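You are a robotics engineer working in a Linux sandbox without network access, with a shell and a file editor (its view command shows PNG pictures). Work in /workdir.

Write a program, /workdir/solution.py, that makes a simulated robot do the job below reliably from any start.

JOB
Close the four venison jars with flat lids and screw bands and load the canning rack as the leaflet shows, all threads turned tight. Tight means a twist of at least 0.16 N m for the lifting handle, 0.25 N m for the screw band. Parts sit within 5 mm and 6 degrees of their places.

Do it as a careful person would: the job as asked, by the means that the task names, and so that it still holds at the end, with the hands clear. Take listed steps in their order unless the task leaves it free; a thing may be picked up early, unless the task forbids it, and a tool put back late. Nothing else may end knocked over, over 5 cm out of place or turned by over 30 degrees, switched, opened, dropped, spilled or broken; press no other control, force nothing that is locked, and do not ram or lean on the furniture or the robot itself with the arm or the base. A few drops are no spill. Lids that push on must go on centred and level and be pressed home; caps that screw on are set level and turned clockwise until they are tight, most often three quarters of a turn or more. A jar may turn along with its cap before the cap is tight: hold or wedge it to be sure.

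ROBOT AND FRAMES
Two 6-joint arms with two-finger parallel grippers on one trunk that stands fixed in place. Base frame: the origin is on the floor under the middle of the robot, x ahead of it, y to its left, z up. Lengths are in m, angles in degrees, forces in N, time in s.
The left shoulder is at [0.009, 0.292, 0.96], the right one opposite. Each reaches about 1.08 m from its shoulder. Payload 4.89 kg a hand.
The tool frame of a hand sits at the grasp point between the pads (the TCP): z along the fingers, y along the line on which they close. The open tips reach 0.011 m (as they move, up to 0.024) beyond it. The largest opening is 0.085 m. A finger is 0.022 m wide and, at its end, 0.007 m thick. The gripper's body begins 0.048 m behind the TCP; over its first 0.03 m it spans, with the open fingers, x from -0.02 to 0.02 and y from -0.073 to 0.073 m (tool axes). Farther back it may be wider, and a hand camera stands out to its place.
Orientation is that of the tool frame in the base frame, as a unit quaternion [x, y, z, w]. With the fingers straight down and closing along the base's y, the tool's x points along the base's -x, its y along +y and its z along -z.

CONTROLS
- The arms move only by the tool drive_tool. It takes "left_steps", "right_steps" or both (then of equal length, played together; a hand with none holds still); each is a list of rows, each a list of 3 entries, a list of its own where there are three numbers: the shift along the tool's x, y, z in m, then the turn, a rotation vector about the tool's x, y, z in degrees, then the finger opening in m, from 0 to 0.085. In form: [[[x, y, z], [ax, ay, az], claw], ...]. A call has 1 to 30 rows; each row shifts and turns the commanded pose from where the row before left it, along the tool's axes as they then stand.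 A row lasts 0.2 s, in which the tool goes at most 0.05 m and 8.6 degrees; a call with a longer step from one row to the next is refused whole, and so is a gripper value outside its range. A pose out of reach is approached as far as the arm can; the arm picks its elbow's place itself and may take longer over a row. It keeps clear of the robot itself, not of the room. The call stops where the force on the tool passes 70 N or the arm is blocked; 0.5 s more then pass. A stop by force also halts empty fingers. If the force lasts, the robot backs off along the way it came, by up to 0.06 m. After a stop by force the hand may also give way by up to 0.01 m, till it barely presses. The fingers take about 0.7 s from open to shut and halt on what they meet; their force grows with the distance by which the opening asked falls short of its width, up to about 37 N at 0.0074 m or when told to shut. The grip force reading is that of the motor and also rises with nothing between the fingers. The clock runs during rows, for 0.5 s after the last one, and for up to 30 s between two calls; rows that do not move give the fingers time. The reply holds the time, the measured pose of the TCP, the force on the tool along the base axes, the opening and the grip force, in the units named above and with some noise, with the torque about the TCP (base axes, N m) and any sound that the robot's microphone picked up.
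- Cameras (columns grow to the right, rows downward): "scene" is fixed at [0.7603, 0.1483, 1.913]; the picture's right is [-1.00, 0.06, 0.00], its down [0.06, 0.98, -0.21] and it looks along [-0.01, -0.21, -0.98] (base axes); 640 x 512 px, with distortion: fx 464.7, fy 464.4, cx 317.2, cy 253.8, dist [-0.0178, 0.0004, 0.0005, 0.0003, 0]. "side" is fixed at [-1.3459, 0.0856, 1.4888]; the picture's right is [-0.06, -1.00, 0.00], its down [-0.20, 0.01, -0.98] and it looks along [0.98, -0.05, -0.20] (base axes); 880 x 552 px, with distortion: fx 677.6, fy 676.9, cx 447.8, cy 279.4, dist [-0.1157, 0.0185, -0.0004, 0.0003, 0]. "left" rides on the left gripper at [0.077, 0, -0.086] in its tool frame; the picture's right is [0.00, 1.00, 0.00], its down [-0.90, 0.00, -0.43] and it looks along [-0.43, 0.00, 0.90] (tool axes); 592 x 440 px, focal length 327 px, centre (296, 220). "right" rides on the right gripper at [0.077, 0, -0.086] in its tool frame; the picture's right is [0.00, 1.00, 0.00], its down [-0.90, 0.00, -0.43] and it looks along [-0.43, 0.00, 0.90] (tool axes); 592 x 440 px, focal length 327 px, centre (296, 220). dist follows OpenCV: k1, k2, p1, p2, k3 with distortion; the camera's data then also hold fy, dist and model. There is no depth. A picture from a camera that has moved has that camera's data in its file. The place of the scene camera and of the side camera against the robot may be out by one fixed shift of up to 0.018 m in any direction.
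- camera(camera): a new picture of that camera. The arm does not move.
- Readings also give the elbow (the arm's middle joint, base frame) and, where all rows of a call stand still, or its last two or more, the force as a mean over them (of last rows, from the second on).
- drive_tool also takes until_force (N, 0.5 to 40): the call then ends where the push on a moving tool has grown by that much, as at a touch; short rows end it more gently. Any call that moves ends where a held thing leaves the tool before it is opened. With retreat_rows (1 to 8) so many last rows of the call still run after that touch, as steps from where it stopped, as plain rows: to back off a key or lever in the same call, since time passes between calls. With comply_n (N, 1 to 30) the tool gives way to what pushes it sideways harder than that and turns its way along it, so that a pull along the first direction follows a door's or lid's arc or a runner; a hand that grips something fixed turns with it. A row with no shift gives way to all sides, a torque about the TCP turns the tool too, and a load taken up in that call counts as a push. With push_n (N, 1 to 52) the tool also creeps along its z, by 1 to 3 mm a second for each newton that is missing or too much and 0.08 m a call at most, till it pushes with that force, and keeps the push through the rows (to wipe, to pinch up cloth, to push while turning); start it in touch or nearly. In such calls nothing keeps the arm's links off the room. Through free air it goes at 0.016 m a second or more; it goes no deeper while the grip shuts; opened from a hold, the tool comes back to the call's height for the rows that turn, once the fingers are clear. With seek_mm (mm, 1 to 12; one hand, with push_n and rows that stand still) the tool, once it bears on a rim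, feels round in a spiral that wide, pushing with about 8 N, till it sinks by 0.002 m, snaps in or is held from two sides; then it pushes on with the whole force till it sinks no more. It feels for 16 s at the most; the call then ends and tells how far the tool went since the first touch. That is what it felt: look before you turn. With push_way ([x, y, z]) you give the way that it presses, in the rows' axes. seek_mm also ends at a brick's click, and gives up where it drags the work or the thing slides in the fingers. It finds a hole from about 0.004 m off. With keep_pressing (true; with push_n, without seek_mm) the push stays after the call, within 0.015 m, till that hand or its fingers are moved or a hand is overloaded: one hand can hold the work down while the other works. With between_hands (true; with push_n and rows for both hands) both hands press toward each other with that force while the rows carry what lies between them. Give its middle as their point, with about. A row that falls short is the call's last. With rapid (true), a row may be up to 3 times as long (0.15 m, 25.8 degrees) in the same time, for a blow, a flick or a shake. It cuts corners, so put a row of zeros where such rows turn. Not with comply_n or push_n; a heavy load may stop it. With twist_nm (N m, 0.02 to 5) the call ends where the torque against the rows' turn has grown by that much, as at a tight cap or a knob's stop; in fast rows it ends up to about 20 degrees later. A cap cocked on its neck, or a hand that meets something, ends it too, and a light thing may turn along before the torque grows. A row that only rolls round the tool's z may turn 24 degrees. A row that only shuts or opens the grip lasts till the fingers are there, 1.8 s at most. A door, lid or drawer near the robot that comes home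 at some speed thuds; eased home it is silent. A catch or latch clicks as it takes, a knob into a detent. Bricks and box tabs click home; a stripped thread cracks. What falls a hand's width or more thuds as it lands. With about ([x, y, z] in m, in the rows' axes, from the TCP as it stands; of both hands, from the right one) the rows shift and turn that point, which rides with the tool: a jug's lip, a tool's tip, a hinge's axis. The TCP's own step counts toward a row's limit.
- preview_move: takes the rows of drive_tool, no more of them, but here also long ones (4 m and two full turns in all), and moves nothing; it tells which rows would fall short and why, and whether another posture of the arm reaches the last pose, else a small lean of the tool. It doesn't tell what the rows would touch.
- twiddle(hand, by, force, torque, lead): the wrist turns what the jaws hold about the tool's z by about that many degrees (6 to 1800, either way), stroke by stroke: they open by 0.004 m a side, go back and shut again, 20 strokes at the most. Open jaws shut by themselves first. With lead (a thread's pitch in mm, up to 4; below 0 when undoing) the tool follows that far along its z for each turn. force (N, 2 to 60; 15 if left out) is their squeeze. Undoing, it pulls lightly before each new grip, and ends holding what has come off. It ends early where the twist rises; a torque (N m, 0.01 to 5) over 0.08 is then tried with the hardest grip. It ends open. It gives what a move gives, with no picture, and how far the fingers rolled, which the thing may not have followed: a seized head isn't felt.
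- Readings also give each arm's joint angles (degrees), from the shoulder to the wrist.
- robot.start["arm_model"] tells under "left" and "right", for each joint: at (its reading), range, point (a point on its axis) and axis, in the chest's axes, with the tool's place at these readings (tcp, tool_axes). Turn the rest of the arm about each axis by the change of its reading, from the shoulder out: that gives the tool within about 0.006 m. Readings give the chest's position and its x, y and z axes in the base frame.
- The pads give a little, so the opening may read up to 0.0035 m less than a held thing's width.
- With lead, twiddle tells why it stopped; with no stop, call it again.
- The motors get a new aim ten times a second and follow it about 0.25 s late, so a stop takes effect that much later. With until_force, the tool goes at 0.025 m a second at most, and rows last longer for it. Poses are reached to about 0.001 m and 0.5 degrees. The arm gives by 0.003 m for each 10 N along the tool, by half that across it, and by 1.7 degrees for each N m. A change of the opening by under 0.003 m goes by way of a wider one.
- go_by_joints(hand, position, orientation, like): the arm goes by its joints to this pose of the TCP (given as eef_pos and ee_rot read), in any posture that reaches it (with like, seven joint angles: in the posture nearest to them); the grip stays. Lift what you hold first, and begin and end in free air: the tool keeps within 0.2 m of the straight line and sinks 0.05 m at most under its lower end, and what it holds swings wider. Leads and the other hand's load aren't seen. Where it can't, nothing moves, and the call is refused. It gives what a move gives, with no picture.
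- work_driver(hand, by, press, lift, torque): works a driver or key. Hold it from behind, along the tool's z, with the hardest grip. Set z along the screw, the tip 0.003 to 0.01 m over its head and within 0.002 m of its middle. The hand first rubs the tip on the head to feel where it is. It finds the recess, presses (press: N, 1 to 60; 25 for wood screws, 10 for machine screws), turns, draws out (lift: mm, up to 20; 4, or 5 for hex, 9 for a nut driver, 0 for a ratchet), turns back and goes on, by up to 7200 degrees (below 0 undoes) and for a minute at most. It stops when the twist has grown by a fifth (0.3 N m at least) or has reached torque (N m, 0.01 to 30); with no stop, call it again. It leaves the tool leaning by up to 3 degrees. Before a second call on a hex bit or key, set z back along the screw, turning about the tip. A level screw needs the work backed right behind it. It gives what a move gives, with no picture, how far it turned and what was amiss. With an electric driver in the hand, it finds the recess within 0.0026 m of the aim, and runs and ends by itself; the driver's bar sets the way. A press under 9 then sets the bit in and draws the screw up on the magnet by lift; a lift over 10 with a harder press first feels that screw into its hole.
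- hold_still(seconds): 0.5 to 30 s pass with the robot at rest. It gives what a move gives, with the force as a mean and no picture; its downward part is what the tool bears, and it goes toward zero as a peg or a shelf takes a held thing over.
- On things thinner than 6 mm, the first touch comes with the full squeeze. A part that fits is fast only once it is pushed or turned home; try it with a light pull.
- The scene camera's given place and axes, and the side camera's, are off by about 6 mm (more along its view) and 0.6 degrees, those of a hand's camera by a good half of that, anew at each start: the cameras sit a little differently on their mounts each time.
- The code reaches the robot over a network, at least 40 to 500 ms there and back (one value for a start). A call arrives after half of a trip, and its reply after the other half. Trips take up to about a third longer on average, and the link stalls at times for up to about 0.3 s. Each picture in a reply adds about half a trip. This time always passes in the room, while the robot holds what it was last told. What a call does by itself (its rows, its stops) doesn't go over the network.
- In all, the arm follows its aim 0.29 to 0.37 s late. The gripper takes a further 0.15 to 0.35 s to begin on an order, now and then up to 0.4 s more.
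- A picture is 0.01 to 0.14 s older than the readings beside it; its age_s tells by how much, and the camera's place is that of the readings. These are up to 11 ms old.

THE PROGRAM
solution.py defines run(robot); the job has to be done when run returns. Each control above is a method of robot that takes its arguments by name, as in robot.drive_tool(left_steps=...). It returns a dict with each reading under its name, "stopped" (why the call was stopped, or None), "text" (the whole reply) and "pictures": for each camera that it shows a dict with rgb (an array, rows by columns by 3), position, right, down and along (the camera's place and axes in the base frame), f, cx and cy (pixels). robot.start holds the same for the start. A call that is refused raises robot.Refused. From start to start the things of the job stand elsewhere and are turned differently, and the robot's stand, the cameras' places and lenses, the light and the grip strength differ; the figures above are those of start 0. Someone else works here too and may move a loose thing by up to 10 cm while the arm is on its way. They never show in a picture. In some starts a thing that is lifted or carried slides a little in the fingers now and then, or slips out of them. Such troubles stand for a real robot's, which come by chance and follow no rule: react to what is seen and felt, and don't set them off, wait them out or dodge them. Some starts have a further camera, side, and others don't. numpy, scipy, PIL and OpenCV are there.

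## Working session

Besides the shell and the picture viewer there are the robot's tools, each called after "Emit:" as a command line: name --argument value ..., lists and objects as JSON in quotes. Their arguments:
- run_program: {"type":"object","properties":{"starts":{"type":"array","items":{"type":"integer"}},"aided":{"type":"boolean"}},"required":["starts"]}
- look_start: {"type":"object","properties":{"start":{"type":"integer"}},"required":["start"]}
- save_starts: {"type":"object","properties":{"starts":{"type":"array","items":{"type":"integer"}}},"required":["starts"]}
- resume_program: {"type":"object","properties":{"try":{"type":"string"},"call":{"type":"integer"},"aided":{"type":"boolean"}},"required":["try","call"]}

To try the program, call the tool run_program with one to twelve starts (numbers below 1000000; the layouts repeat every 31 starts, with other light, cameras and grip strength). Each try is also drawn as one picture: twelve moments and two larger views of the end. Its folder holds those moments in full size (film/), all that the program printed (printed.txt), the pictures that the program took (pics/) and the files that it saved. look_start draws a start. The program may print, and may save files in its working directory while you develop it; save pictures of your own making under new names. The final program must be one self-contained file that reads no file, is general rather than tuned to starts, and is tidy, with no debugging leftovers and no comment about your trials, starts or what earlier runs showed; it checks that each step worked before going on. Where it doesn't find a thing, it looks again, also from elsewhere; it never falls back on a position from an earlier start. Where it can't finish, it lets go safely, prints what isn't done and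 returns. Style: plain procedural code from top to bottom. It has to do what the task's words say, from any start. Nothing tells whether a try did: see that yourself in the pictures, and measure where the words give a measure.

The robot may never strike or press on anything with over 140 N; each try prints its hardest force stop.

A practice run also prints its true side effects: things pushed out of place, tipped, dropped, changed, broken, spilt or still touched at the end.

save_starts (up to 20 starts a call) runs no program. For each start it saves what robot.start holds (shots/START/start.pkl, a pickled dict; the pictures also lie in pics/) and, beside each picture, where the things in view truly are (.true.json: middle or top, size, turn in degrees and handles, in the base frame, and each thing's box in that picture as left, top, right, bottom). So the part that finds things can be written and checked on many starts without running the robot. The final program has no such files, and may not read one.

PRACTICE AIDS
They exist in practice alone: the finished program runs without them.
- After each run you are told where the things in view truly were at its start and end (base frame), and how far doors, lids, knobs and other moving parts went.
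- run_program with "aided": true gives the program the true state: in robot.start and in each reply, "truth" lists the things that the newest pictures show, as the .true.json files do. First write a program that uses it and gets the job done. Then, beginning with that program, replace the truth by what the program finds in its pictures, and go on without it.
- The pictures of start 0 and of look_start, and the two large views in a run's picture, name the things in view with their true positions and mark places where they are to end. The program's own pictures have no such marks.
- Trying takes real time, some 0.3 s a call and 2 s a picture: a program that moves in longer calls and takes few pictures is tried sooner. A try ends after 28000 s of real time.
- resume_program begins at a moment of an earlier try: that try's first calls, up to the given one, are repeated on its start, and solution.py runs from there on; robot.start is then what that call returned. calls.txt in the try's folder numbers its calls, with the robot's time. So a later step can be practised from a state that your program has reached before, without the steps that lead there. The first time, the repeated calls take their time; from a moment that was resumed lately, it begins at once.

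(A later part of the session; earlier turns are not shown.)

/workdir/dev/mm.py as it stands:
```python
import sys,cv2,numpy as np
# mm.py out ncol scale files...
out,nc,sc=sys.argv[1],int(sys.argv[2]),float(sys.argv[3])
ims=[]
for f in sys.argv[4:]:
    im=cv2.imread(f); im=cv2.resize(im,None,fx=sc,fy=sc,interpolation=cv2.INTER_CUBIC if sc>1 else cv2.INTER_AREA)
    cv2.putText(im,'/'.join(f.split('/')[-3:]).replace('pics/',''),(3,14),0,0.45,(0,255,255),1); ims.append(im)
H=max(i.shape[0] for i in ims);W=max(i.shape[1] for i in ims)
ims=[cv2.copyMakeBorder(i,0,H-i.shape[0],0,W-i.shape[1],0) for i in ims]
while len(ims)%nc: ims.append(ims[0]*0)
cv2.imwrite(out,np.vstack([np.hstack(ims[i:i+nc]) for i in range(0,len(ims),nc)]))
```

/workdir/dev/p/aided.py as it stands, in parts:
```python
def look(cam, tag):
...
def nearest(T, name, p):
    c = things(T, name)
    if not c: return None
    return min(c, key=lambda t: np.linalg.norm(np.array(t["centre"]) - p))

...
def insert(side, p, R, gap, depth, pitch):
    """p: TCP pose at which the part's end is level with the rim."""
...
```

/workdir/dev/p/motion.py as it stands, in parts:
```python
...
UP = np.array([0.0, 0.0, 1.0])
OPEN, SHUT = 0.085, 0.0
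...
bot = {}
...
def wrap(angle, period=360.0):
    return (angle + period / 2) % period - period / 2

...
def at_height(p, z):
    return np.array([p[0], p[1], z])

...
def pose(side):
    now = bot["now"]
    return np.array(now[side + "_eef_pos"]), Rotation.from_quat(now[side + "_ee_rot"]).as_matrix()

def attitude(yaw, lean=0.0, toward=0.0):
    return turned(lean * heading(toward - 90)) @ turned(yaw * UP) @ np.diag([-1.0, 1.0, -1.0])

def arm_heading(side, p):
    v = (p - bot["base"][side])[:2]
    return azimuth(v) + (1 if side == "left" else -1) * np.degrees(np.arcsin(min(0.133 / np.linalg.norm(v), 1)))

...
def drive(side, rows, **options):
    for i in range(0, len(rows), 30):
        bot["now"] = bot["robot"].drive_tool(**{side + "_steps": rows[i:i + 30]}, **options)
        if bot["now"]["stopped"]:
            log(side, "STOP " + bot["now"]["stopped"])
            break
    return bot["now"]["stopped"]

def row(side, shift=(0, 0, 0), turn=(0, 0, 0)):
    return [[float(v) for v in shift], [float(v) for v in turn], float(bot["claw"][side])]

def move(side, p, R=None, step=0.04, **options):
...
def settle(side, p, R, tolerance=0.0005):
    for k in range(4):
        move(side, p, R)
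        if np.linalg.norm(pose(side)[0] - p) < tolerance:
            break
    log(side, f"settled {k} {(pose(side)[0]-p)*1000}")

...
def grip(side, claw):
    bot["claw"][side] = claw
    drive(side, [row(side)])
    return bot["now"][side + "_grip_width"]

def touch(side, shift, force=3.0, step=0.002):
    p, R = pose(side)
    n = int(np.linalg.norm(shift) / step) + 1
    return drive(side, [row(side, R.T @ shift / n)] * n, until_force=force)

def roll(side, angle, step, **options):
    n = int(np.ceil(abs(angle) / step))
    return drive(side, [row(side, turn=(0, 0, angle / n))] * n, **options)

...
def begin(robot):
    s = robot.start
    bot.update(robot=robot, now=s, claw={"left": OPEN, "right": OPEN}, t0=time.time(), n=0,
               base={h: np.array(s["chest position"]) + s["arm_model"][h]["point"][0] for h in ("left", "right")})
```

```bash
cd /workdir; cat > dev/p/x1.py <<'E'
def rel(j):
    T = look("right", "x"); b = nearest(T, "band", at_height(j, 1.01)); k = nearest(T, "jar", j)
    print("   rel", wrap(b["yaw"] - k["yaw"]), b["centre"], k["centre"], k["tilt"])
def lg(tag):
    r = bot["now"]; h = "right"
    print(tag, pose(h)[0], r[h + "_wrist_force"], r[h + "_moment"], r[h + "_grip_width"], r[h + "_gripper_force"])
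def run(robot):
    begin(robot); h = "right"; bot["claw"][h] = 0.044
    j = np.array([0.5712, 0.1203, 0.966]); top = at_height(j, 1.04)
    for w, pushes in ((0.037, (35, 46, 52)), (0.032, (46, 52)), (0.040, (46, 52))):
        move(h, top + 0.02 * UP); move(h, top + 0.02 * UP); grip(h, w)
        settle(h, top + 0.008 * UP, attitude(arm_heading(h, j) + 60)); rel(j)
        touch(h, -0.018 * UP, 4); lg("touch")
        for f in pushes:
            drive(h, [row(h)] * 10, push_n=f, keep_pressing=True); lg(f"press {f}")
            for i in range(4):
                roll(h, 12, 2, push_n=f, keep_pressing=True); lg("  tight")
            rel(j)
E
cat dev/p/motion.py > solution.py; sed '/^def run/,$d' dev/p/aided.py >> solution.py; cat dev/p/x1.py >> solution.py; sed -i 's/^    s = robot.start$/    s = robot.start; print([k for k in s if "arm" in k])/' solution.py; python -m py_compile solution.py
```

```text
(no output)
```

Emit:
resume_program --try "020_start8" --call 268 --aided true

```text
start 8: the program ran to its end; ended at 504 s after 67 calls; force stops 0; side effects: jar band is still touched; picture: runs/021_start8/film.png
truly, at the start (base frame, m): canning rack middle [0.577, 0.055, 0.938], turned -41.0 degrees; venison jar middle [0.425, 0.146, 0.96], turned -134.0 degrees; flat lid middle [0.865, -0.064, 0.932], turned -53.0 degrees; venison jar middle [0.491, 0.203, 0.96], turned 25.0 degrees; flat lid middle [0.917, -0.133, 0.932], turned -53.0 degrees; venison jar middle [0.414, 0.266, 0.96], turned 88.0 degrees; flat lid middle [0.795, -0.118, 0.932], turned -53.0 degrees; venison jar middle [0.517, 0.345, 0.96], turned -161.0 degrees; flat lid middle [0.847, -0.186, 0.932], turned -53.0 degrees; lifting handle middle [0.645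, 0.206, 0.923], turned 43.0 degrees; screw band middle [0.637, -0.144, 0.922], turned -54.0 degrees; screw band middle [0.709, -0.196, 0.922], turned -44.0 degrees; screw band middle [0.796, -0.267, 0.922], turned -47.0 degrees; screw band middle [0.738, -0.025, 0.922], turned -65.0 degrees
truly, at the end (base frame, m): canning rack middle [0.578, 0.055, 0.938], turned -41.0 degrees; venison jar middle [0.582, -0.008, 0.966], turned -110.0 degrees; flat lid middle [0.575, 0.119, 1.011], turned -4.0 degrees; venison jar middle [0.644, 0.059, 0.966], turned 29.0 degrees; flat lid middle [0.512, 0.05, 1.011], turned -29.0 degrees; venison jar middle [0.513, 0.051, 0.966], turned 95.0 degrees; flat lid middle [0.645, 0.06, 1.011], turned -37.0 degrees; venison jar middle [0.575, 0.119, 0.966], turned -136.0 degrees; flat lid middle [0.582, -0.009, 1.011], turned -34.0 degrees; lifting handle middle [0.645, 0.206, 0.923], turned 43.0 degrees; screw band middle [0.575, 0.119, 1.008], turned -102.0 degrees; screw band middle [0.709, -0.196, 0.922], turned -44.0 degrees; screw band middle [0.796, -0.267, 0.922], turned -47.0 degrees; screw band middle [0.738, -0.025, 0.922], turned -65.0 degrees; steel mixing bowl middle [0.792, 0.297, 0.976], turned -45.0 degrees; ribbed draining board middle [0.856, -0.125, 0.922], turned -53.0 degrees
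truly, parts that move: kitchen scale tare button slides from 0 (shut) to 2 (open) mm: -0 at the start, -0 to -0 on the way, -0 at the end
, 8.5] [-0.07, 0.04, -0.01] 0.0876 0.0
  tight [0.5659 0.1248 0.9896] [-16.3, 2.0, 34.1] [-0.01, -0.13, 0.12] 0.0878 0.1
  tight [0.5661 0.1256 0.9889] [-13.2, 4.6, 45.3] [-0.03, -0.03, 0.33] 0.0878 0.1
   rel 35.0 [0.575, 0.12, 1.008] [0.575, 0.12, 0.966] 0
press 52 [0.5663 0.1255 0.9888] [-14.4, 5.1, 51.0] [-0.04, -0.05, 0.05] 0.0878 0.1
  tight [0.5684 0.1266 0.9887] [-9.4, 8.2, 52.1] [-0.28, -0.07, 0.37] 0.0878 0.1
  tight [0.5691 0.1275 0.9888] [-6.1, 12.1, 52.0] [-0.32, -0.06, 0.4] 0.0878 0.0
  tight [0.5702 0.1274 0.9888] [-1.7, 12.7, 53.6] [-0.55, 0.05, 0.53] 0.0878 0.0
  tight [0.572  0.1281 0.9887] [5.1, 17.8, 53.5] [-0.62, 0.1, 0.57] 0.0878 0.0
   rel 35.0 [0.574, 0.117, 1.008] [0.574, 0.118, 0.966] 0
[477.7 133] right settled 3 [-0.4 -0.2  0.7] p=[0.5708 0.1201 1.0487] F=[-0.4, -0.3, -0.3] M=[-0.01, -0.01, 0.04] w=0.0405 q=[36.3, 34.2, 0.0, 58.8, 93.3, 90.2, -60.0]
   rel 34.0 [0.573, 0.121, 1.008] [0.573, 0.121, 0.966] 0
[480.2 136] right STOP stopped in row 8 (right hand): the force on the tool changed by as much as was asked; the commanded pose now lies on the row's line, as far along as the tool got p=[0.5716 0.1194 1.0383] F=[0.1, 0.4, 0.0] M=[-0.02, 0.03, -0.02] w=0.0405 q=[36.2, 34.4, 0.0, 60.2, 94.7, 90.1, -60.1]
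touch [0.5716 0.1194 1.0383] [0.1, 0.4, 0.0] [-0.02, 0.03, -0.02] 0.0405 0.3
press 46 [0.5713 0.1193 1.0366] [-4.2, -3.9, 44.9] [-0.07, 0.2, 0.04] 0.0448 12.8
  tight [0.5718 0.12   1.0362] [-4.2, -2.4, 46.4] [-0.03, 0.21, 0.36] 0.0463 13.1
  tight [0.5714 0.1199 1.036 ] [-3.5, -3.8, 45.1] [-0.06, 0.3, 0.25] 0.0473 13.7
  tight [0.5714 0.1204 1.0371] [-3.5, -1.0, 47.1] [-0.08, 0.19, 0.18] 0.0427 11.8
  tight [0.5715 0.1207 1.0362] [-4.2, -1.3, 45.6] [-0.01, 0.21, 0.24] 0.0469 13.5
   rel 34.0 [0.574, 0.121, 1.008] [0.574, 0.121, 0.966] 0
press 52 [0.5713 0.1205 1.0341] [-2.3, -1.9, 47.3] [-0.08, 0.17, 0.04] 0.054 17.4
  tight [0.5735 0.1207 1.0092] [-0.8, -2.4, 45.4] [-0.09, 0.1, 0.16] 0.088 0.0
[499.3 161] right STOP stopped in row 4 (right hand): the held thing left the tool; the commanded pose is now the measured one p=[0.5711 0.1232 1.001 ] F=[1.9, -2.0, 9.3] M=[0.07, 0.08, -0.01] w=0.0874 q=[36.2, 35.0, 0.0, 64.7, 100.5, 89.4, 3.6]
  tight [0.5711 0.1232 1.001 ] [1.9, -2.0, 9.3] [0.07, 0.08, -0.01] 0.0874 0.0
  tight [0.5696 0.1266 0.989 ] [-6.9, 1.7, 44.8] [-0.24, -0.02, 0.34] 0.088 0.0
  tight [0.5709 0.127  0.9888] [-1.4, 5.3, 51.1] [-0.51, 0.15, 0.36] 0.088 0.1
   rel 34.0 [0.575, 0.119, 1.008] [0.575, 0.119, 0.966] 0
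```

```bash
cd /workdir; grep -v "^\[" runs/021_start8/printed.txt | head -34
```

```text
   rel 40.0 [0.571, 0.121, 1.008] [0.571, 0.121, 0.966] 0
touch [0.5726 0.1206 1.0385] [-0.3, -0.1, 2.2] [0.02, -0.01, -0.03] 0.0378 0.0
press 35 [0.5719 0.1204 1.0376] [-2.9, -1.2, 35.6] [-0.14, 0.18, -0.02] 0.0401 7.9
  tight [0.5727 0.1203 1.0376] [-1.4, -2.2, 34.3] [-0.16, 0.01, 0.29] 0.0401 8.0
  tight [0.5726 0.1206 1.0375] [-1.2, -3.0, 34.7] [-0.12, -0.04, 0.25] 0.0405 8.8
  tight [0.5728 0.12   1.0376] [-1.2, -2.5, 35.0] [-0.2, -0.01, 0.21] 0.0395 7.6
  tight [0.5728 0.1203 1.0376] [-2.0, -1.8, 34.7] [-0.19, 0.09, 0.25] 0.0402 7.4
   rel 38.0 [0.573, 0.122, 1.008] [0.573, 0.122, 0.966] 0
press 46 [0.5726 0.1205 1.0368] [-3.2, -2.4, 46.3] [-0.28, 0.13, 0.02] 0.0423 12.5
  tight [0.5727 0.1197 1.037 ] [-1.8, -3.7, 45.8] [-0.28, 0.15, 0.34] 0.0429 12.0
  tight [0.5725 0.1201 1.037 ] [-2.4, -2.7, 45.7] [-0.18, 0.17, 0.29] 0.0429 12.7
  tight [0.572  0.1197 1.0367] [-3.7, -5.3, 46.7] [-0.34, 0.22, 0.37] 0.0433 13.2
  tight [0.5718 0.1202 1.0367] [-3.3, -5.1, 47.3] [-0.27, 0.26, 0.27] 0.0427 12.6
   rel 36.0 [0.573, 0.122, 1.008] [0.573, 0.122, 0.966] 0
press 52 [0.5719 0.1201 1.0362] [-3.9, -5.2, 51.7] [-0.26, 0.29, 0.09] 0.0448 15.1
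  tight [0.5713 0.1195 1.036 ] [-5.6, -7.4, 51.9] [-0.32, 0.33, 0.38] 0.0448 16.5
  tight [0.5711 0.1199 1.0359] [-6.9, -5.6, 51.7] [-0.18, 0.32, 0.38] 0.0448 16.1
  tight [0.5707 0.1198 1.0359] [-6.5, -5.6, 51.9] [-0.23, 0.35, 0.33] 0.0454 16.2
  tight [0.5705 0.1206 1.0362] [-8.6, -3.7, 49.8] [-0.11, 0.3, 0.31] 0.0443 15.3
   rel 36.0 [0.574, 0.122, 1.008] [0.573, 0.122, 0.966] 0
   rel 36.0 [0.574, 0.121, 1.008] [0.574, 0.121, 0.966] 0
touch [0.5725 0.1202 1.0389] [-0.2, -0.1, 2.0] [-0.03, 0.01, -0.01] 0.0322 0.0
press 46 [0.5698 0.1202 1.0354] [-8.7, -4.1, 45.2] [-0.16, 0.25, 0.0] 0.0405 13.1
  tight [0.5733 0.1201 1.0323] [-1.5, -2.4, 38.6] [-0.13, 0.03, 0.04] 0.0442 14.6
  tight [0.5697 0.1211 1.0027] [-0.2, -0.3, 8.5] [-0.07, 0.04, -0.01] 0.0876 0.0
  tight [0.5659 0.1248 0.9896] [-16.3, 2.0, 34.1] [-0.01, -0.13, 0.12] 0.0878 0.1
  tight [0.5661 0.1256 0.9889] [-13.2, 4.6, 45.3] [-0.03, -0.03, 0.33] 0.0878 0.1
   rel 35.0 [0.575, 0.12, 1.008] [0.575, 0.12, 0.966] 0
press 52 [0.5663 0.1255 0.9888] [-14.4, 5.1, 51.0] [-0.04, -0.05, 0.05] 0.0878 0.1
  tight [0.5684 0.1266 0.9887] [-9.4, 8.2, 52.1] [-0.28, -0.07, 0.37] 0.0878 0.1
  tight [0.5691 0.1275 0.9888] [-6.1, 12.1, 52.0] [-0.32, -0.06, 0.4] 0.0878 0.0
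  tight [0.5702 0.1274 0.9888] [-1.7, 12.7, 53.6] [-0.55, 0.05, 0.53] 0.0878 0.0
  tight [0.572  0.1281 0.9887] [5.1, 17.8, 53.5] [-0.62, 0.1, 0.57] 0.0878 0.0
   rel 35.0 [0.574, 0.117, 1.008] [0.574, 0.118, 0.966] 0
```

```bash
cd /workdir; sed -i '/^def run/,$d' dev/p/x1.py; cp dev/p/x1.py dev/p/xl.py; cat > dev/p/x1.py <<'E'
def run(robot):
    begin(robot); h = "right"; bot["claw"][h] = 0.044
    j = np.array([0.5712, 0.1203, 0.966]); top = at_height(j, 1.04)
    move(h, top + 0.02 * UP); move(h, top + 0.02 * UP); grip(h, OPEN)
    pl = np.array([0.30, 0.30, 1.12]); 
    for yaw in (-2.0, 88.0):
        settle(h, top + 0.008 * UP, attitude(yaw)); rel(j)
        touch(h, -0.09 * UP, 4, 0.004); lg("touch"); look("scene", "palm"); 
        for f in (25, 40, 52):
            drive(h, [row(h)] * 10, push_n=f, keep_pressing=True); lg(f"press {f}")
            for i in range(2):
                roll(h, 4, 1, push_n=f, keep_pressing=True); lg("  tight")
            rel(j)
        move(h, top + 0.02 * UP); move(h, top + 0.02 * UP)
E
cat > dev/mkx.sh <<'E'
cd /workdir; cat dev/p/motion.py > solution.py; sed '/^def run/,$d' dev/p/aided.py >> solution.py; cat dev/p/xl.py dev/p/$1.py >> solution.py; python -m py_compile solution.py
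E
sh dev/mkx.sh x1
```

```text
(no output)
```

Emit:
resume_program --try "020_start8" --call 268 --aided true

```text
start 8: the program ran to its end; ended at 455 s after 43 calls; force stops 0; side effects: none; picture: runs/022_start8/film.png
truly, at the start (base frame, m): canning rack middle [0.577, 0.055, 0.938], turned -41.0 degrees; venison jar middle [0.425, 0.146, 0.96], turned -134.0 degrees; flat lid middle [0.865, -0.064, 0.932], turned -53.0 degrees; venison jar middle [0.491, 0.203, 0.96], turned 25.0 degrees; flat lid middle [0.917, -0.133, 0.932], turned -53.0 degrees; venison jar middle [0.414, 0.266, 0.96], turned 88.0 degrees; flat lid middle [0.795, -0.118, 0.932], turned -53.0 degrees; venison jar middle [0.517, 0.345, 0.96], turned -161.0 degrees; flat lid middle [0.847, -0.186, 0.932], turned -53.0 degrees; lifting handle middle [0.645, 0.206, 0.923], turned 43.0 degrees; screw band middle [0.637, -0.144, 0.922], turned -54.0 degrees; screw band middle [0.709, -0.196, 0.922], turned -44.0 degrees; screw band middle [0.796, -0.267, 0.922], turned -47.0 degrees; screw band middle [0.738, -0.025, 0.922], turned -65.0 degrees
truly, at the end (base frame, m): canning rack middle [0.577, 0.055, 0.938], turned -41.0 degrees; venison jar middle [0.582, -0.008, 0.966], turned -110.0 degrees; flat lid middle [0.572, 0.122, 1.011], turned -118.0 degrees; venison jar middle [0.642, 0.059, 0.966], turned 35.0 degrees; flat lid middle [0.505, 0.048, 1.013], turned -27.0 degrees; venison jar middle [0.511, 0.05, 0.966], turned 97.0 degrees; flat lid middle [0.644, 0.05, 1.014], turned -35.0 degrees; venison jar middle [0.571, 0.121, 0.966], turned 111.0 degrees; flat lid middle [0.582, -0.009, 1.011], turned -33.0 degrees; lifting handle middle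 [0.645, 0.206, 0.923], turned 43.0 degrees; screw band middle [0.571, 0.121, 1.008], turned 146.0 degrees; screw band middle [0.709, -0.196, 0.922], turned -44.0 degrees; screw band middle [0.796, -0.267, 0.922], turned -47.0 degrees; screw band middle [0.738, -0.025, 0.922], turned -65.0 degrees; steel mixing bowl middle [0.792, 0.297, 0.976], turned -45.0 degrees; kitchen scale tare button middle [0.381, 0.699, 0.933], slid to -0.0 (shut 0.0, open 0.002)
truly, parts that move: kitchen scale tare button slides from 0 (shut) to 2 (open) mm: -0 at the start, -0 to -0 on the way, -0 at the end
, 67.2, 103.7, 90.2, 38.0]
touch [0.5731 0.1209 0.9685] [1.0, 0.7, -0.8] [0.05, 0.01, -0.01] 0.0854 0.1
press 25 [0.574  0.1212 0.9661] [-1.3, -1.1, 25.1] [0.13, -0.05, 0.04] 0.0887 2.4
  tight [0.5742 0.1216 0.9661] [-0.7, 1.1, 23.9] [0.25, 0.01, 0.11] 0.0887 2.6
  tight [0.5739 0.1216 0.966 ] [1.2, 1.4, 24.8] [0.17, 0.03, 0.08] 0.0887 2.4
   rel 40.0 [0.571, 0.122, 1.008] [0.571, 0.122, 0.966] 0
press 40 [0.5743 0.1215 0.9658] [-0.5, -0.9, 40.7] [-0.02, 0.08, 0.03] 0.0887 1.9
  tight [0.5745 0.1214 0.9657] [-0.7, -3.8, 40.0] [0.09, 0.05, 0.32] 0.0887 2.0
  tight [0.5745 0.1212 0.9657] [-0.8, -3.0, 39.8] [-0.16, 0.12, 0.23] 0.0887 2.7
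   rel 38.0 [0.572, 0.122, 1.008] [0.572, 0.122, 0.966] 0
press 52 [0.5747 0.1212 0.9657] [-3.0, -4.0, 51.9] [-0.24, 0.22, 0.07] 0.089 2.2
  tight [0.5751 0.1211 0.9655] [0.8, -5.1, 50.8] [-0.22, 0.32, 0.33] 0.089 2.1
  tight [0.5752 0.1211 0.9655] [2.8, -1.1, 50.2] [-0.29, 0.4, 0.47] 0.089 2.4
   rel 36.0 [0.573, 0.122, 1.008] [0.573, 0.122, 0.966] 0
[428.0 51] right settled 3 [ 0.   0.6 -0.7] p=[0.5712 0.1209 1.0473] F=[0.2, 0.1, -0.1] M=[0.0, -0.02, 0.0] w=0.0853 q=[36.3, 34.6, 0.0, 58.5, 92.9, 90.1, -51.6]
   rel 36.0 [0.573, 0.121, 1.008] [0.573, 0.121, 0.966] 0
[433.6 54] right STOP stopped in row 23 (right hand): the force on the tool changed by as much as was asked; the commanded pose now lies on the row's line, as far along as the tool got p=[0.5718 0.1202 0.9675] F=[-0.6, 0.3, 1.9] M=[0.02, -0.02, 0.0] w=0.0856 q=[36.2, 36.3, 0.0, 67.4, 103.6, 90.1, -51.7]
touch [0.5718 0.1202 0.9675] [-0.6, 0.3, 1.9] [0.02, -0.02, 0.0] 0.0856 0.0
press 25 [0.5716 0.121  0.9655] [0.8, -1.5, 24.7] [0.01, -0.06, 0.03] 0.0887 1.5
  tight [0.5718 0.1218 0.9654] [0.0, -0.4, 27.2] [-0.08, -0.1, 0.12] 0.0887 2.7
  tight [0.5718 0.1215 0.9654] [0.8, -2.3, 25.2] [-0.05, -0.08, 0.2] 0.0887 2.2
   rel 36.0 [0.572, 0.122, 1.008] [0.572, 0.122, 0.966] 0
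press 40 [0.5719 0.1217 0.9653] [-0.9, -1.6, 40.4] [-0.01, 0.04, 0.07] 0.0887 2.1
  tight [0.572  0.1216 0.9652] [-0.3, -0.7, 39.4] [-0.09, 0.08, 0.27] 0.0887 2.7
  tight [0.5721 0.1215 0.9652] [-0.5, -1.5, 41.6] [0.08, 0.03, 0.33] 0.0887 2.6
   rel 35.0 [0.572, 0.122, 1.008] [0.572, 0.122, 0.966] 0
press 52 [0.5723 0.1217 0.9652] [-1.7, -2.9, 52.8] [0.07, 0.1, 0.06] 0.0887 2.2
  tight [0.5728 0.1217 0.9651] [-2.1, -2.5, 52.0] [-0.13, -0.03, 0.34] 0.0887 2.3
  tight [0.5724 0.1221 0.9654] [-3.0, -1.8, 53.5] [-0.15, -0.26, 0.8] 0.0887 2.1
   rel 35.0 [0.572, 0.122, 1.008] [0.572, 0.122, 0.966] 0
```

```bash
cd /workdir; cut -c1-150 runs/022_start8/printed.txt | grep -v "^\[" | head -34
```

```text
   rel 40.0 [0.571, 0.121, 1.008] [0.571, 0.121, 0.966] 0
touch [0.5731 0.1209 0.9685] [1.0, 0.7, -0.8] [0.05, 0.01, -0.01] 0.0854 0.1
press 25 [0.574  0.1212 0.9661] [-1.3, -1.1, 25.1] [0.13, -0.05, 0.04] 0.0887 2.4
  tight [0.5742 0.1216 0.9661] [-0.7, 1.1, 23.9] [0.25, 0.01, 0.11] 0.0887 2.6
  tight [0.5739 0.1216 0.966 ] [1.2, 1.4, 24.8] [0.17, 0.03, 0.08] 0.0887 2.4
   rel 40.0 [0.571, 0.122, 1.008] [0.571, 0.122, 0.966] 0
press 40 [0.5743 0.1215 0.9658] [-0.5, -0.9, 40.7] [-0.02, 0.08, 0.03] 0.0887 1.9
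  tight [0.5745 0.1214 0.9657] [-0.7, -3.8, 40.0] [0.09, 0.05, 0.32] 0.0887 2.0
  tight [0.5745 0.1212 0.9657] [-0.8, -3.0, 39.8] [-0.16, 0.12, 0.23] 0.0887 2.7
   rel 38.0 [0.572, 0.122, 1.008] [0.572, 0.122, 0.966] 0
press 52 [0.5747 0.1212 0.9657] [-3.0, -4.0, 51.9] [-0.24, 0.22, 0.07] 0.089 2.2
  tight [0.5751 0.1211 0.9655] [0.8, -5.1, 50.8] [-0.22, 0.32, 0.33] 0.089 2.1
  tight [0.5752 0.1211 0.9655] [2.8, -1.1, 50.2] [-0.29, 0.4, 0.47] 0.089 2.4
   rel 36.0 [0.573, 0.122, 1.008] [0.573, 0.122, 0.966] 0
   rel 36.0 [0.573, 0.121, 1.008] [0.573, 0.121, 0.966] 0
touch [0.5718 0.1202 0.9675] [-0.6, 0.3, 1.9] [0.02, -0.02, 0.0] 0.0856 0.0
press 25 [0.5716 0.121  0.9655] [0.8, -1.5, 24.7] [0.01, -0.06, 0.03] 0.0887 1.5
  tight [0.5718 0.1218 0.9654] [0.0, -0.4, 27.2] [-0.08, -0.1, 0.12] 0.0887 2.7
  tight [0.5718 0.1215 0.9654] [0.8, -2.3, 25.2] [-0.05, -0.08, 0.2] 0.0887 2.2
   rel 36.0 [0.572, 0.122, 1.008] [0.572, 0.122, 0.966] 0
press 40 [0.5719 0.1217 0.9653] [-0.9, -1.6, 40.4] [-0.01, 0.04, 0.07] 0.0887 2.1
  tight [0.572  0.1216 0.9652] [-0.3, -0.7, 39.4] [-0.09, 0.08, 0.27] 0.0887 2.7
  tight [0.5721 0.1215 0.9652] [-0.5, -1.5, 41.6] [0.08, 0.03, 0.33] 0.0887 2.6
   rel 35.0 [0.572, 0.122, 1.008] [0.572, 0.122, 0.966] 0
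press 52 [0.5723 0.1217 0.9652] [-1.7, -2.9, 52.8] [0.07, 0.1, 0.06] 0.0887 2.2
  tight [0.5728 0.1217 0.9651] [-2.1, -2.5, 52.0] [-0.13, -0.03, 0.34] 0.0887 2.3
  tight [0.5724 0.1221 0.9654] [-3.0, -1.8, 53.5] [-0.15, -0.26, 0.8] 0.0887 2.1
   rel 35.0 [0.572, 0.122, 1.008] [0.572, 0.122, 0.966] 0
```

```bash
cd /workdir; sed -n 181,190p runs/020_start4/printed.txt | cut -c1-220; echo; sed -n 178,186p runs/020_start6/printed.txt | cut -c1-220; python dev/mm.py dev/a.png 3 0.75 runs/020_start4/v*_handle.png runs/020_start4/v*_handlenear.png runs/020_start4/v*_handleheld.png runs/020_start6/v*_handle.png runs/020_start6/v*_handlenear.png runs/020_start6/v*_handleheld.png runs/020_start3/v021* runs/020_start4/v027* runs/020_start7/v034*.png 2>&1 | tail -1; ls runs/020_start7 | grep jarheld
```

```text
DONE {'name': 'screw band', 'centre': [0.668, -0.063, 1.013], 'size': [0.062, 0.062, 0.016], 'yaw': -26.0, 'tilt': 0, 'foot_top_z': [1.005, 1.02]} {'name': 'venison jar', 'centre': [0.668, -0.063, 0.966], 'size': [0.06, 
[672.7 585] left settled 3 [-0.8428 -0.7585 -1.4   ] p=[0.7938 0.1221 0.9566] F=[-0.5, 0.2, 0.6] M=[0.01, 0.02, -0.02] w=0.0806 q=[1.5, 34.9, 0.0, 90.6, 153.4, 53.2, 131.8]
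[674.9 587] left STOP stopped in row 6 (left hand): the force on the tool changed by as much as was asked; the commanded pose now lies on the row's line, as far along as the tool got p=[0.7942 0.1227 0.9455] F=[1.0, 1.1,
width 0.056
{'name': 'lifting handle', 'centre': [0.829, 0.062, 0.923], 'size': [0.056, 0.018, 0.12], 'yaw': 20.0, 'tilt': 90, 'foot_top_z': [0.914, 0.932]}
[699.0 613] left settled 3 [-0.1 -0.3 -0.5] p=[ 0.4936 -0.0519  1.1721] F=[0.3, 0.1, -3.0] M=[0.43, 0.02, 0.0] w=0.009 q=[32.5, 0.5, 0.0, 106.0, 150.9, 82.7, -7.1]
[701.6 615] left peck 0 sunk 15.2 p=[ 0.4935 -0.0533  1.1544] F=[0.8, -0.6, -3.3] M=[0.44, 0.01, 0.01] w=0.009 q=[32.7, 1.4, 0.0, 107.7, 153.6, 82.8, -7.0]
[714.8 625] left settled 3 [-0.3  0.1  0.3] p=[0.6667 0.0001 1.0783] F=[-0.2, 0.3, 0.1] M=[0.0, -0.03, 0.0] w=0.0752 q=[24.4, 33.4, 0.0, 55.7, 89.1, 90.4, 71.2]
[722.4 630] left handle turn p=[ 0.667  -0.0004  0.998 ] F=[0.4, 1.0, -0.3] M=[-0.02, 0.01, -0.02] w=0.0001 q=[24.3, 34.4, 0.0, 66.0, 100.5, 90.3, -109.0]
[728.3 636] left settled 0 [-0.25  0.05 -0.2 ] p=[ 0.6666 -0.0001  1.0772] F=[0.6, -0.8, 0.7] M=[0.02, 0.03, -0.03] w=0.0753 q=[24.2, 33.7, 0.0, 55.4, 88.6, 89.9, 71.0]

DONE {'name': 'screw band', 'centre': [0.681, -0.04, 1.008], 'size': [0.062, 0.062, 0.016], 'yaw': 144.0, 'tilt': 0, 'foot_top_z': [1.0, 1.016]} {'name': 'venison jar', 'centre': [0.681, -0.04, 0.966], 'size': [0.06, 0.0
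[607.7 485] left settled 1 [-0.0261  0.1128  0.3   ] p=[0.7121 0.2128 0.9583] F=[-0.5, 0.0, 0.7] M=[-0.01, -0.01, -0.02] w=0.0802 q=[-5.6, 22.2, 0.0, 112.5, 165.9, 55.8, 137.3]
[609.7 487] left STOP stopped in row 6 (left hand): the force on the tool changed by as much as was asked; the commanded pose now lies on the row's line, as far along as the tool got p=[0.7115 0.2141 0.9485] F=[0.4, 0.4,
width 0.0
[613.0 489] left STOP stopped in row 3 (left hand): the held thing left the tool; the commanded pose is now the measured one p=[0.7119 0.2113 0.9798] F=[-1.3, -1.0, 0.5] M=[0.03, -0.04, 0.05] w=0.0 q=[-5.4, 20.2, 0.0, 11
{'name': 'lifting handle', 'centre': [0.778, 0.189, 0.923], 'size': [0.056, 0.018, 0.12], 'yaw': 48.0, 'tilt': 90, 'foot_top_z': [0.914, 0.932]}
[627.0 500] left settled 3 [-0.7 -1.2  0.4] p=[ 0.5689 -0.1319  1.1653] F=[0.2, 0.4, -0.1] M=[0.01, 0.0, -0.03] w=0.0 q=[35.4, 15.7, 0.0, 89.5, 149.9, 84.9, -5.3]
[629.5 501] left peck 0 sunk 14.8 p=[ 0.5694 -0.131   1.1471] F=[0.4, 0.3, 0.8] M=[0.03, 0.03, 0.02] w=0.0 q=[35.2, 16.4, 0.0, 91.3, 152.4, 84.8, -5.4]
[638.9 507] left settled 1 [-0.4 -0.1  0. ] p=[0.6786 0.0229 1.078 ] F=[-0.8, 0.5, 0.6] M=[0.02, 0.02, -0.02] w=0.0756 q=[22.3, 32.9, 0.0, 56.7, 89.7, 90.4, 69.3]

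v015_left_jarheld.pkl
v015_left_jarheld.png
v021_left_jarheld.pkl
v021_left_jarheld.png
v027_left_jarheld.pkl
v027_left_jarheld.png
v034_left_jarheld.pkl
v034_left_jarheld.png
```

```bash
cd /workdir; python dev/mm.py dev/a.png 3 0.75 runs/020_start4/v*_handle.png runs/020_start4/v*_handlenear.png runs/020_start4/v*_handleheld.png runs/020_start6/v*_handle.png runs/020_start6/v*_handlenear.png runs/020_start6/v*_handleheld.png runs/020_start3/v021*.png runs/020_start4/v027*.png runs/020_start7/v034*.png
```

```text
(no output)
```

View /workdir/dev/a.png

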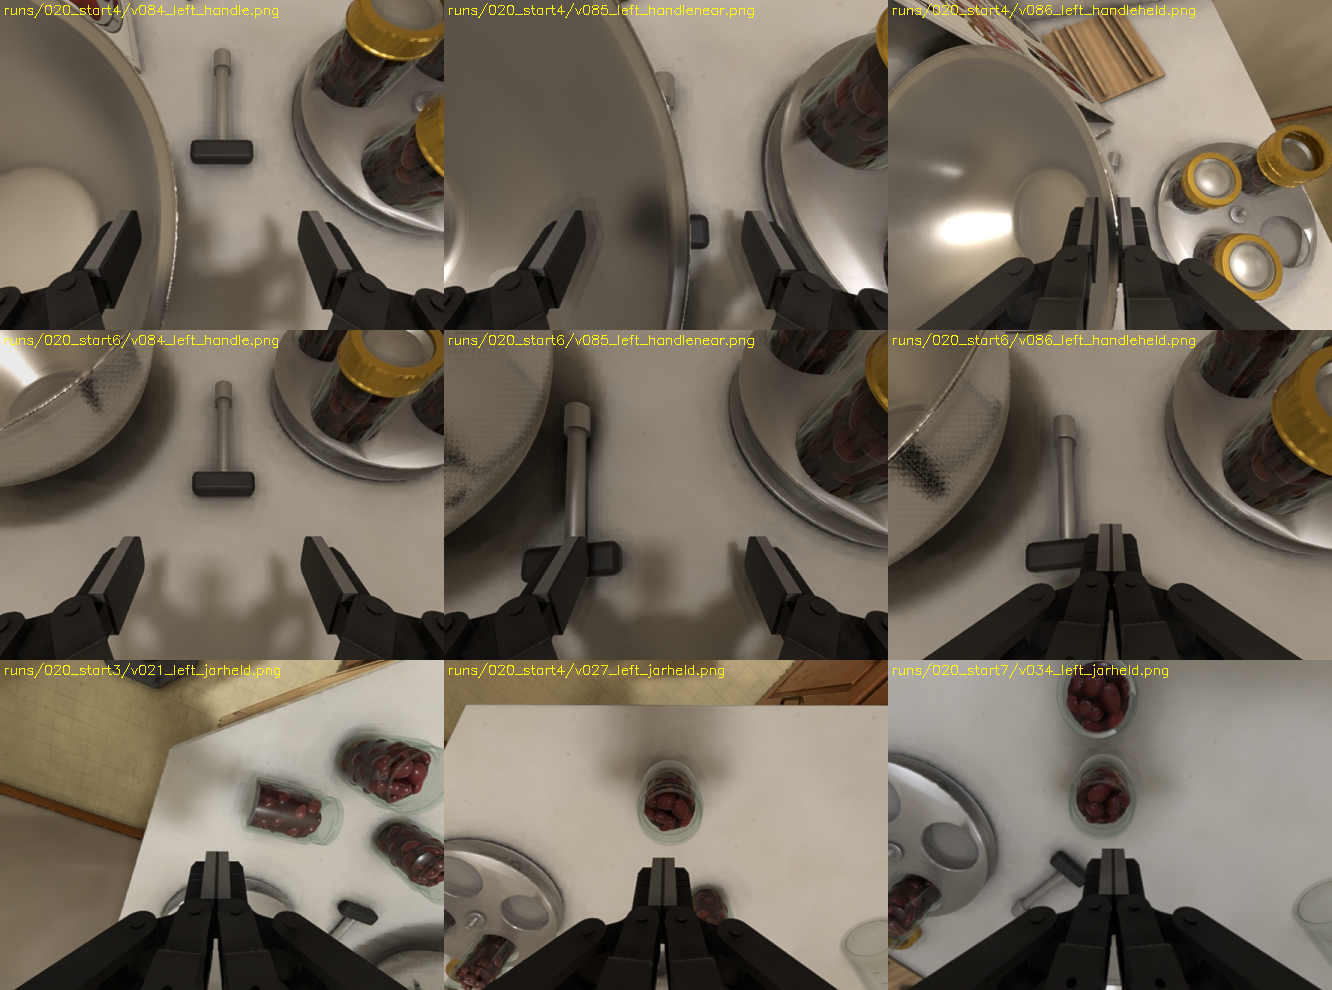

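```bash
cd /workdir; cat > dev/data.py <<'E'
import pickle,glob,cv2,numpy as np,re
from scipy.spatial.transform import Rotation
np.set_printoptions(precision=4,suppress=True,linewidth=220)
def load(f):
    d=pickle.load(open(f,'rb')); pic={k:(np.array(v) if isinstance(v,list) else v) for k,v in d['pic'].items()}
    pic['rgb']=cv2.imread(f[:-4]+'.png')[:,:,::-1].copy(); d['pic']=pic; d['f']=f
    d['side']=re.search(r'v\d+_(\w+?)_',f).group(1)
    if d['side']!='scene':
        d['p']=np.array(d['r'][d['side']+'_eef_pos']); d['R']=Rotation.from_quat(d['r'][d['side']+'_ee_rot']).as_matrix(); d['w']=d['r'][d['side']+'_grip_width']
    return d
def files(pat,runs='0[12][09]_start*'): return sorted(glob.glob(f'/workdir/runs/{runs}/v*_{pat}.pkl'))
def things(T,name): return [t for t in T if t['name'].endswith(name)]
def nearest(T,name,p):
    c=things(T,name)
    return min(c,key=lambda t:np.linalg.norm(np.array(t['centre'])-p)) if c else None
E
python - <<'E'
import sys; sys.path.insert(0,'dev')
from data import *
for run in ['019_start2']+[f'020_start{s}' for s in range(3,11)]:
    print(run)
    for name,tags in (('jar',('jarheld','hole_c')),('lid',('lidheld','lidclose')),('band',('bandheld','bandclose')),('handle',('handleheld','handleup','handlestud'))):
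        rows=[]
        for tag in tags:
            o=[]
            for f in files(tag,run):
                d=load(f); t=nearest(d['truth'],name,d['p'])
                if t is None or d['w']<0.02: o.append('--'); continue
                v=((np.array(t['centre'])-d['p'])@d['R']*1000).round().astype(int); o.append(f"{v[0]},{v[2]}/{t['tilt']}")
            rows.append(o)
        print('  ',name,'  '.join('>'.join(x) for x in zip(*rows)))
E
python dev/mm.py dev/a.png 3 0.9 runs/020_start5/v0{14,15,18,19,39,40,41,42,43}*.png
```

```text
019_start2
   jar -1,24/0>0,24/0  1,23/0>1,23/0  0,24/0>0,24/0  -1,23/0>-2,23/0
   lid -9,19/2>-9,19/1  -10,19/0>-10,19/1  -9,19/0>-8,19/1  -9,18/1>-9,17/1
   band -10,13/0>-10,13/0  -7,15/0>-7,14/1  -8,12/0>-8,12/0  -8,14/0>-8,14/0
   handle 29,48/90>29,49/0>29,48/0
020_start3
   jar 0,21/0>-1,22/1  -->--  0,22/1>0,21/0  1,21/0>1,21/1
   lid -9,18/1>-9,18/2  -9,20/1>-9,20/1  -10,19/0>-10,19/1  -11,19/0>-11,19/0
   band -9,14/0>-9,14/1  -8,13/0>-7,12/0  -10,11/0>-9,11/0  -9,13/0>-9,13/0
   handle 31,53/90>31,52/0>30,52/0
020_start4
   jar -3,22/0>-2,22/1  -2,22/0>-3,21/0  -->--  1,24/1>2,23/0
   lid -12,19/2>-12,20/2  -10,19/0>-10,19/1  -9,17/1>-9,17/1  -10,20/1>-10,20/2
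   band -7,12/1>-7,13/0  -9,12/0>-9,13/0  -11,15/0>-12,15/0  -8,13/1>-8,12/0
   handle -->-->--
020_start5
   jar 1,21/0>2,21/1  3,24/0>3,24/0  1,23/1>0,23/1  0,23/0>0,24/0
   lid -9,18/1>-9,19/1  -9,17/1>-8,17/1  -8,19/1>-8,18/0  -10,19/1>-10,19/1
   band -8,14/0>-8,14/0  -8,11/0>-8,11/0  -6,14/1>-7,14/0  -10,14/0>-9,14/0
   handle 30,49/90>29,48/0>29,49/0
020_start6
   jar 1,22/1>1,21/0  2,23/0>2,24/0  0,24/0>0,24/0  0,22/0>0,22/0
   lid -10,19/1>-10,19/1  -10,18/0>-9,18/1  -11,19/0>-10,19/1  -10,18/0>-9,18/0
   band -8,13/1>-8,13/0  -8,12/0>-8,12/0  -9,15/1>-9,14/0  -8,14/0>-8,13/0
   handle -->-->--
020_start7
   jar -1,21/0>-1,22/0  0,23/0>0,23/0  -->--  -->--
   lid -9,19/0>-9,19/1  -9,19/0>-9,19/0  -8,18/2>-9,18/2  -9,17/0>-10,17/1
   band -8,14/0>-8,13/0  -10,14/0>-10,14/0  -7,12/0>-8,13/0  -11,13/0>-11,13/0
   handle 25,56/90>27,64/2>26,64/1
020_start8
   jar 1,22/1>1,23/1  2,23/0>2,23/0  -1,25/0>-1,25/0  0,22/0>-1,22/1
   lid -9,19/1>-9,18/1  -11,19/1>-10,19/1  -10,17/1>-10,18/1  -9,20/2>-9,20/2
   band -8,15/0>-8,14/0  -8,13/1>-8,13/1  -8,11/0>-8,11/1  -7,14/0>-7,15/0
   handle 30,53/90>30,53/1>30,52/0
020_start9
   jar 0,22/0>-1,22/0  1,23/0>1,22/0  0,21/0>-1,22/0  1,23/0>0,24/0
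   lid -10,18/0>-11,19/0  -10,18/1>-10,18/2  -10,17/1>-10,18/1  -12,18/1>-11,18/1
   band -9,14/0>-8,14/1  -8,13/1>-7,13/0  -9,13/1>-10,13/1  -9,13/0>-9,13/0
   handle 31,52/90>31,52/0>31,52/0
020_start10
   jar 0,21/1>0,20/0  0,23/0>0,23/0  -2,22/0>-2,23/0  0,20/0>0,21/0
   lid -10,18/0>-10,18/0  -10,19/1>-10,18/1  -9,18/1>-10,17/1  -10,18/1>-10,18/1
   band -9,13/0>-10,14/0  -9,14/0>-9,14/1  -7,14/0>-7,14/0  -8,14/1>-8,13/0
   handle 31,49/90>31,49/0>31,50/0
```

View /workdir/dev/a.png

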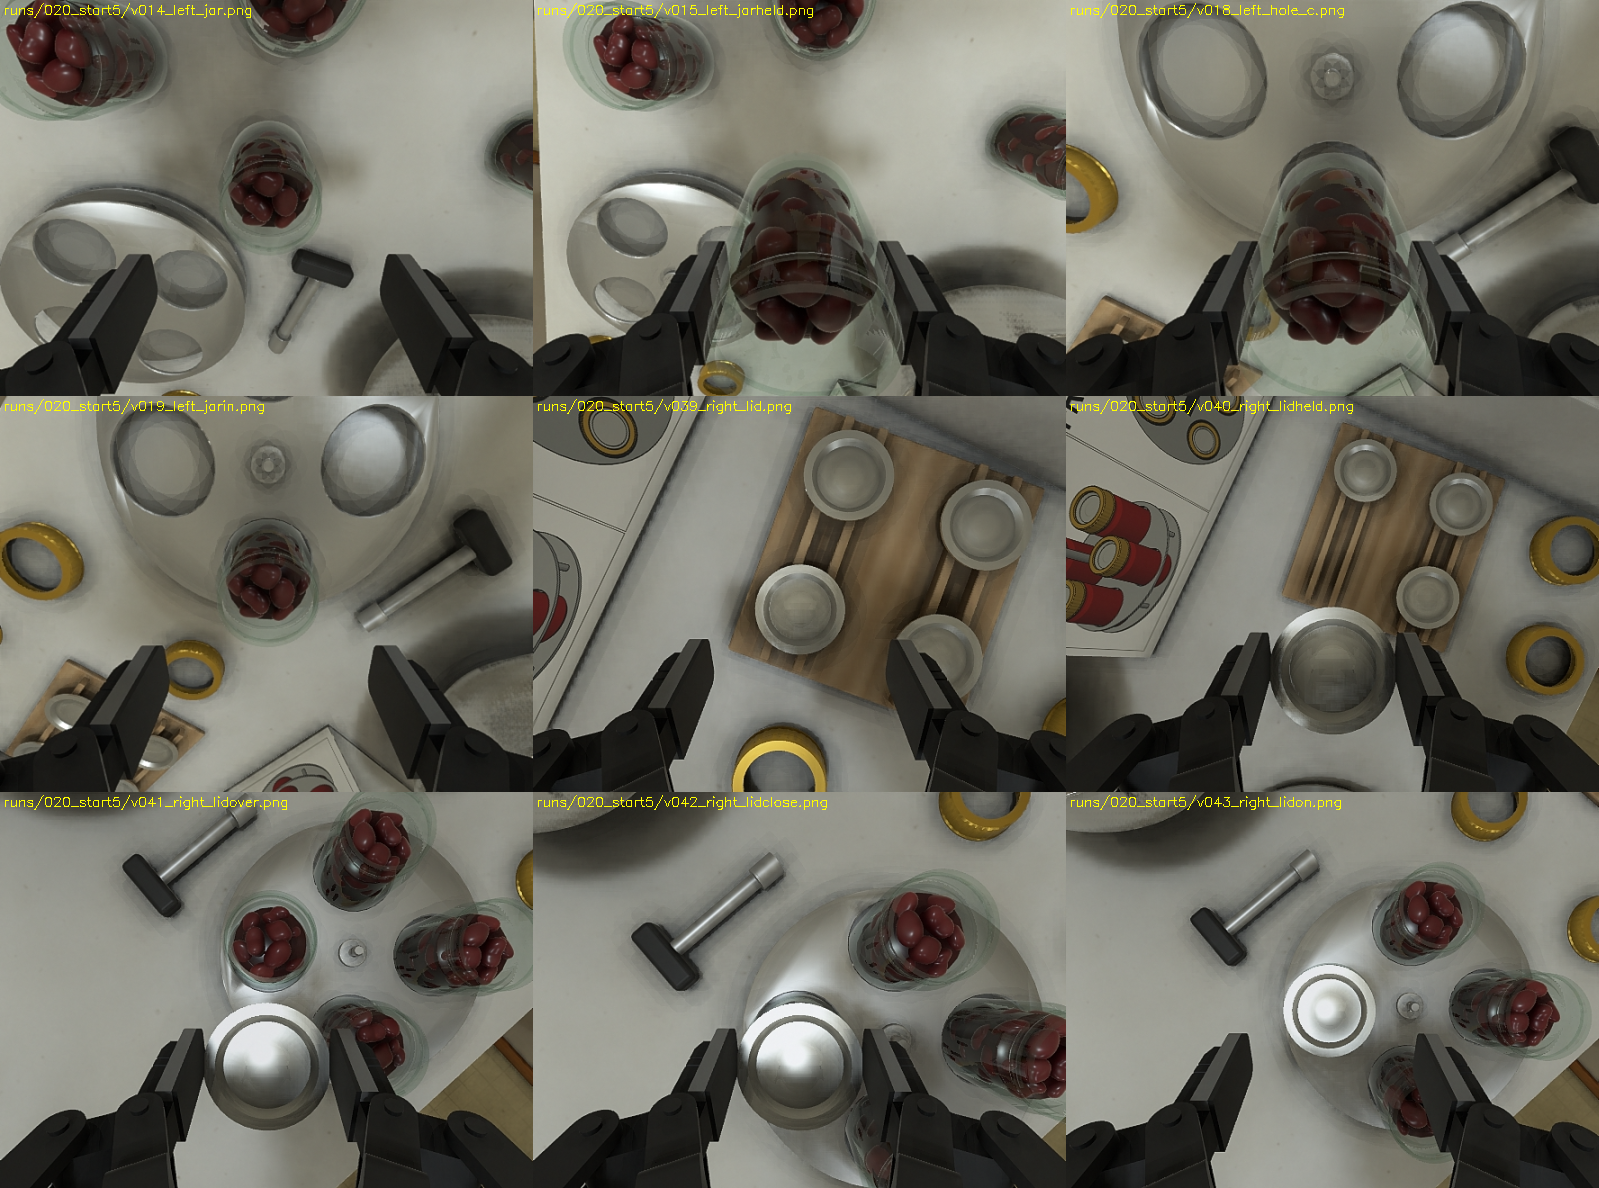

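```bash
cd /workdir; python dev/mm.py dev/a.png 3 0.9 runs/020_start6/v00[2-7]*.png runs/020_start9/v00[89]*.png runs/020_start10/v012*.png; python - <<'E'
import sys; sys.path.insert(0,'dev')
from data import *
d=load(files('cal1','020_start6')[0]); print({k:v for k,v in d['pic'].items() if k!='rgb'})
d=load(files('first','020_start6')[0]); print({k:v for k,v in d['pic'].items() if k!='rgb'})
E
```

```text
{'position': array([0.6089, 0.0694, 1.1685]), 'right': array([0.5687, 0.8225, 0.0058]), 'down': array([ 0.7407, -0.515 ,  0.4314]), 'along': array([ 0.3578, -0.2411, -0.9021]), 'f': 326.8, 'cx': 296.0, 'cy': 220.0, 'age_s': 0.052}
{'position': array([ 0.6045, -0.3146,  1.911 ]), 'right': array([ 0.8978, -0.4404,  0.    ]), 'down': array([-0.4136, -0.8431, -0.3437]), 'along': array([ 0.1513,  0.3085, -0.9391]), 'f': 578.8, 'cx': 317.2, 'cy': 253.8, 'fy': 578.5, 'dist': array([-0.0178,  0.0004,  0.0005,  0.0003,  0.    ]), 'model': 'radial', 'age_s': 0.1}
```

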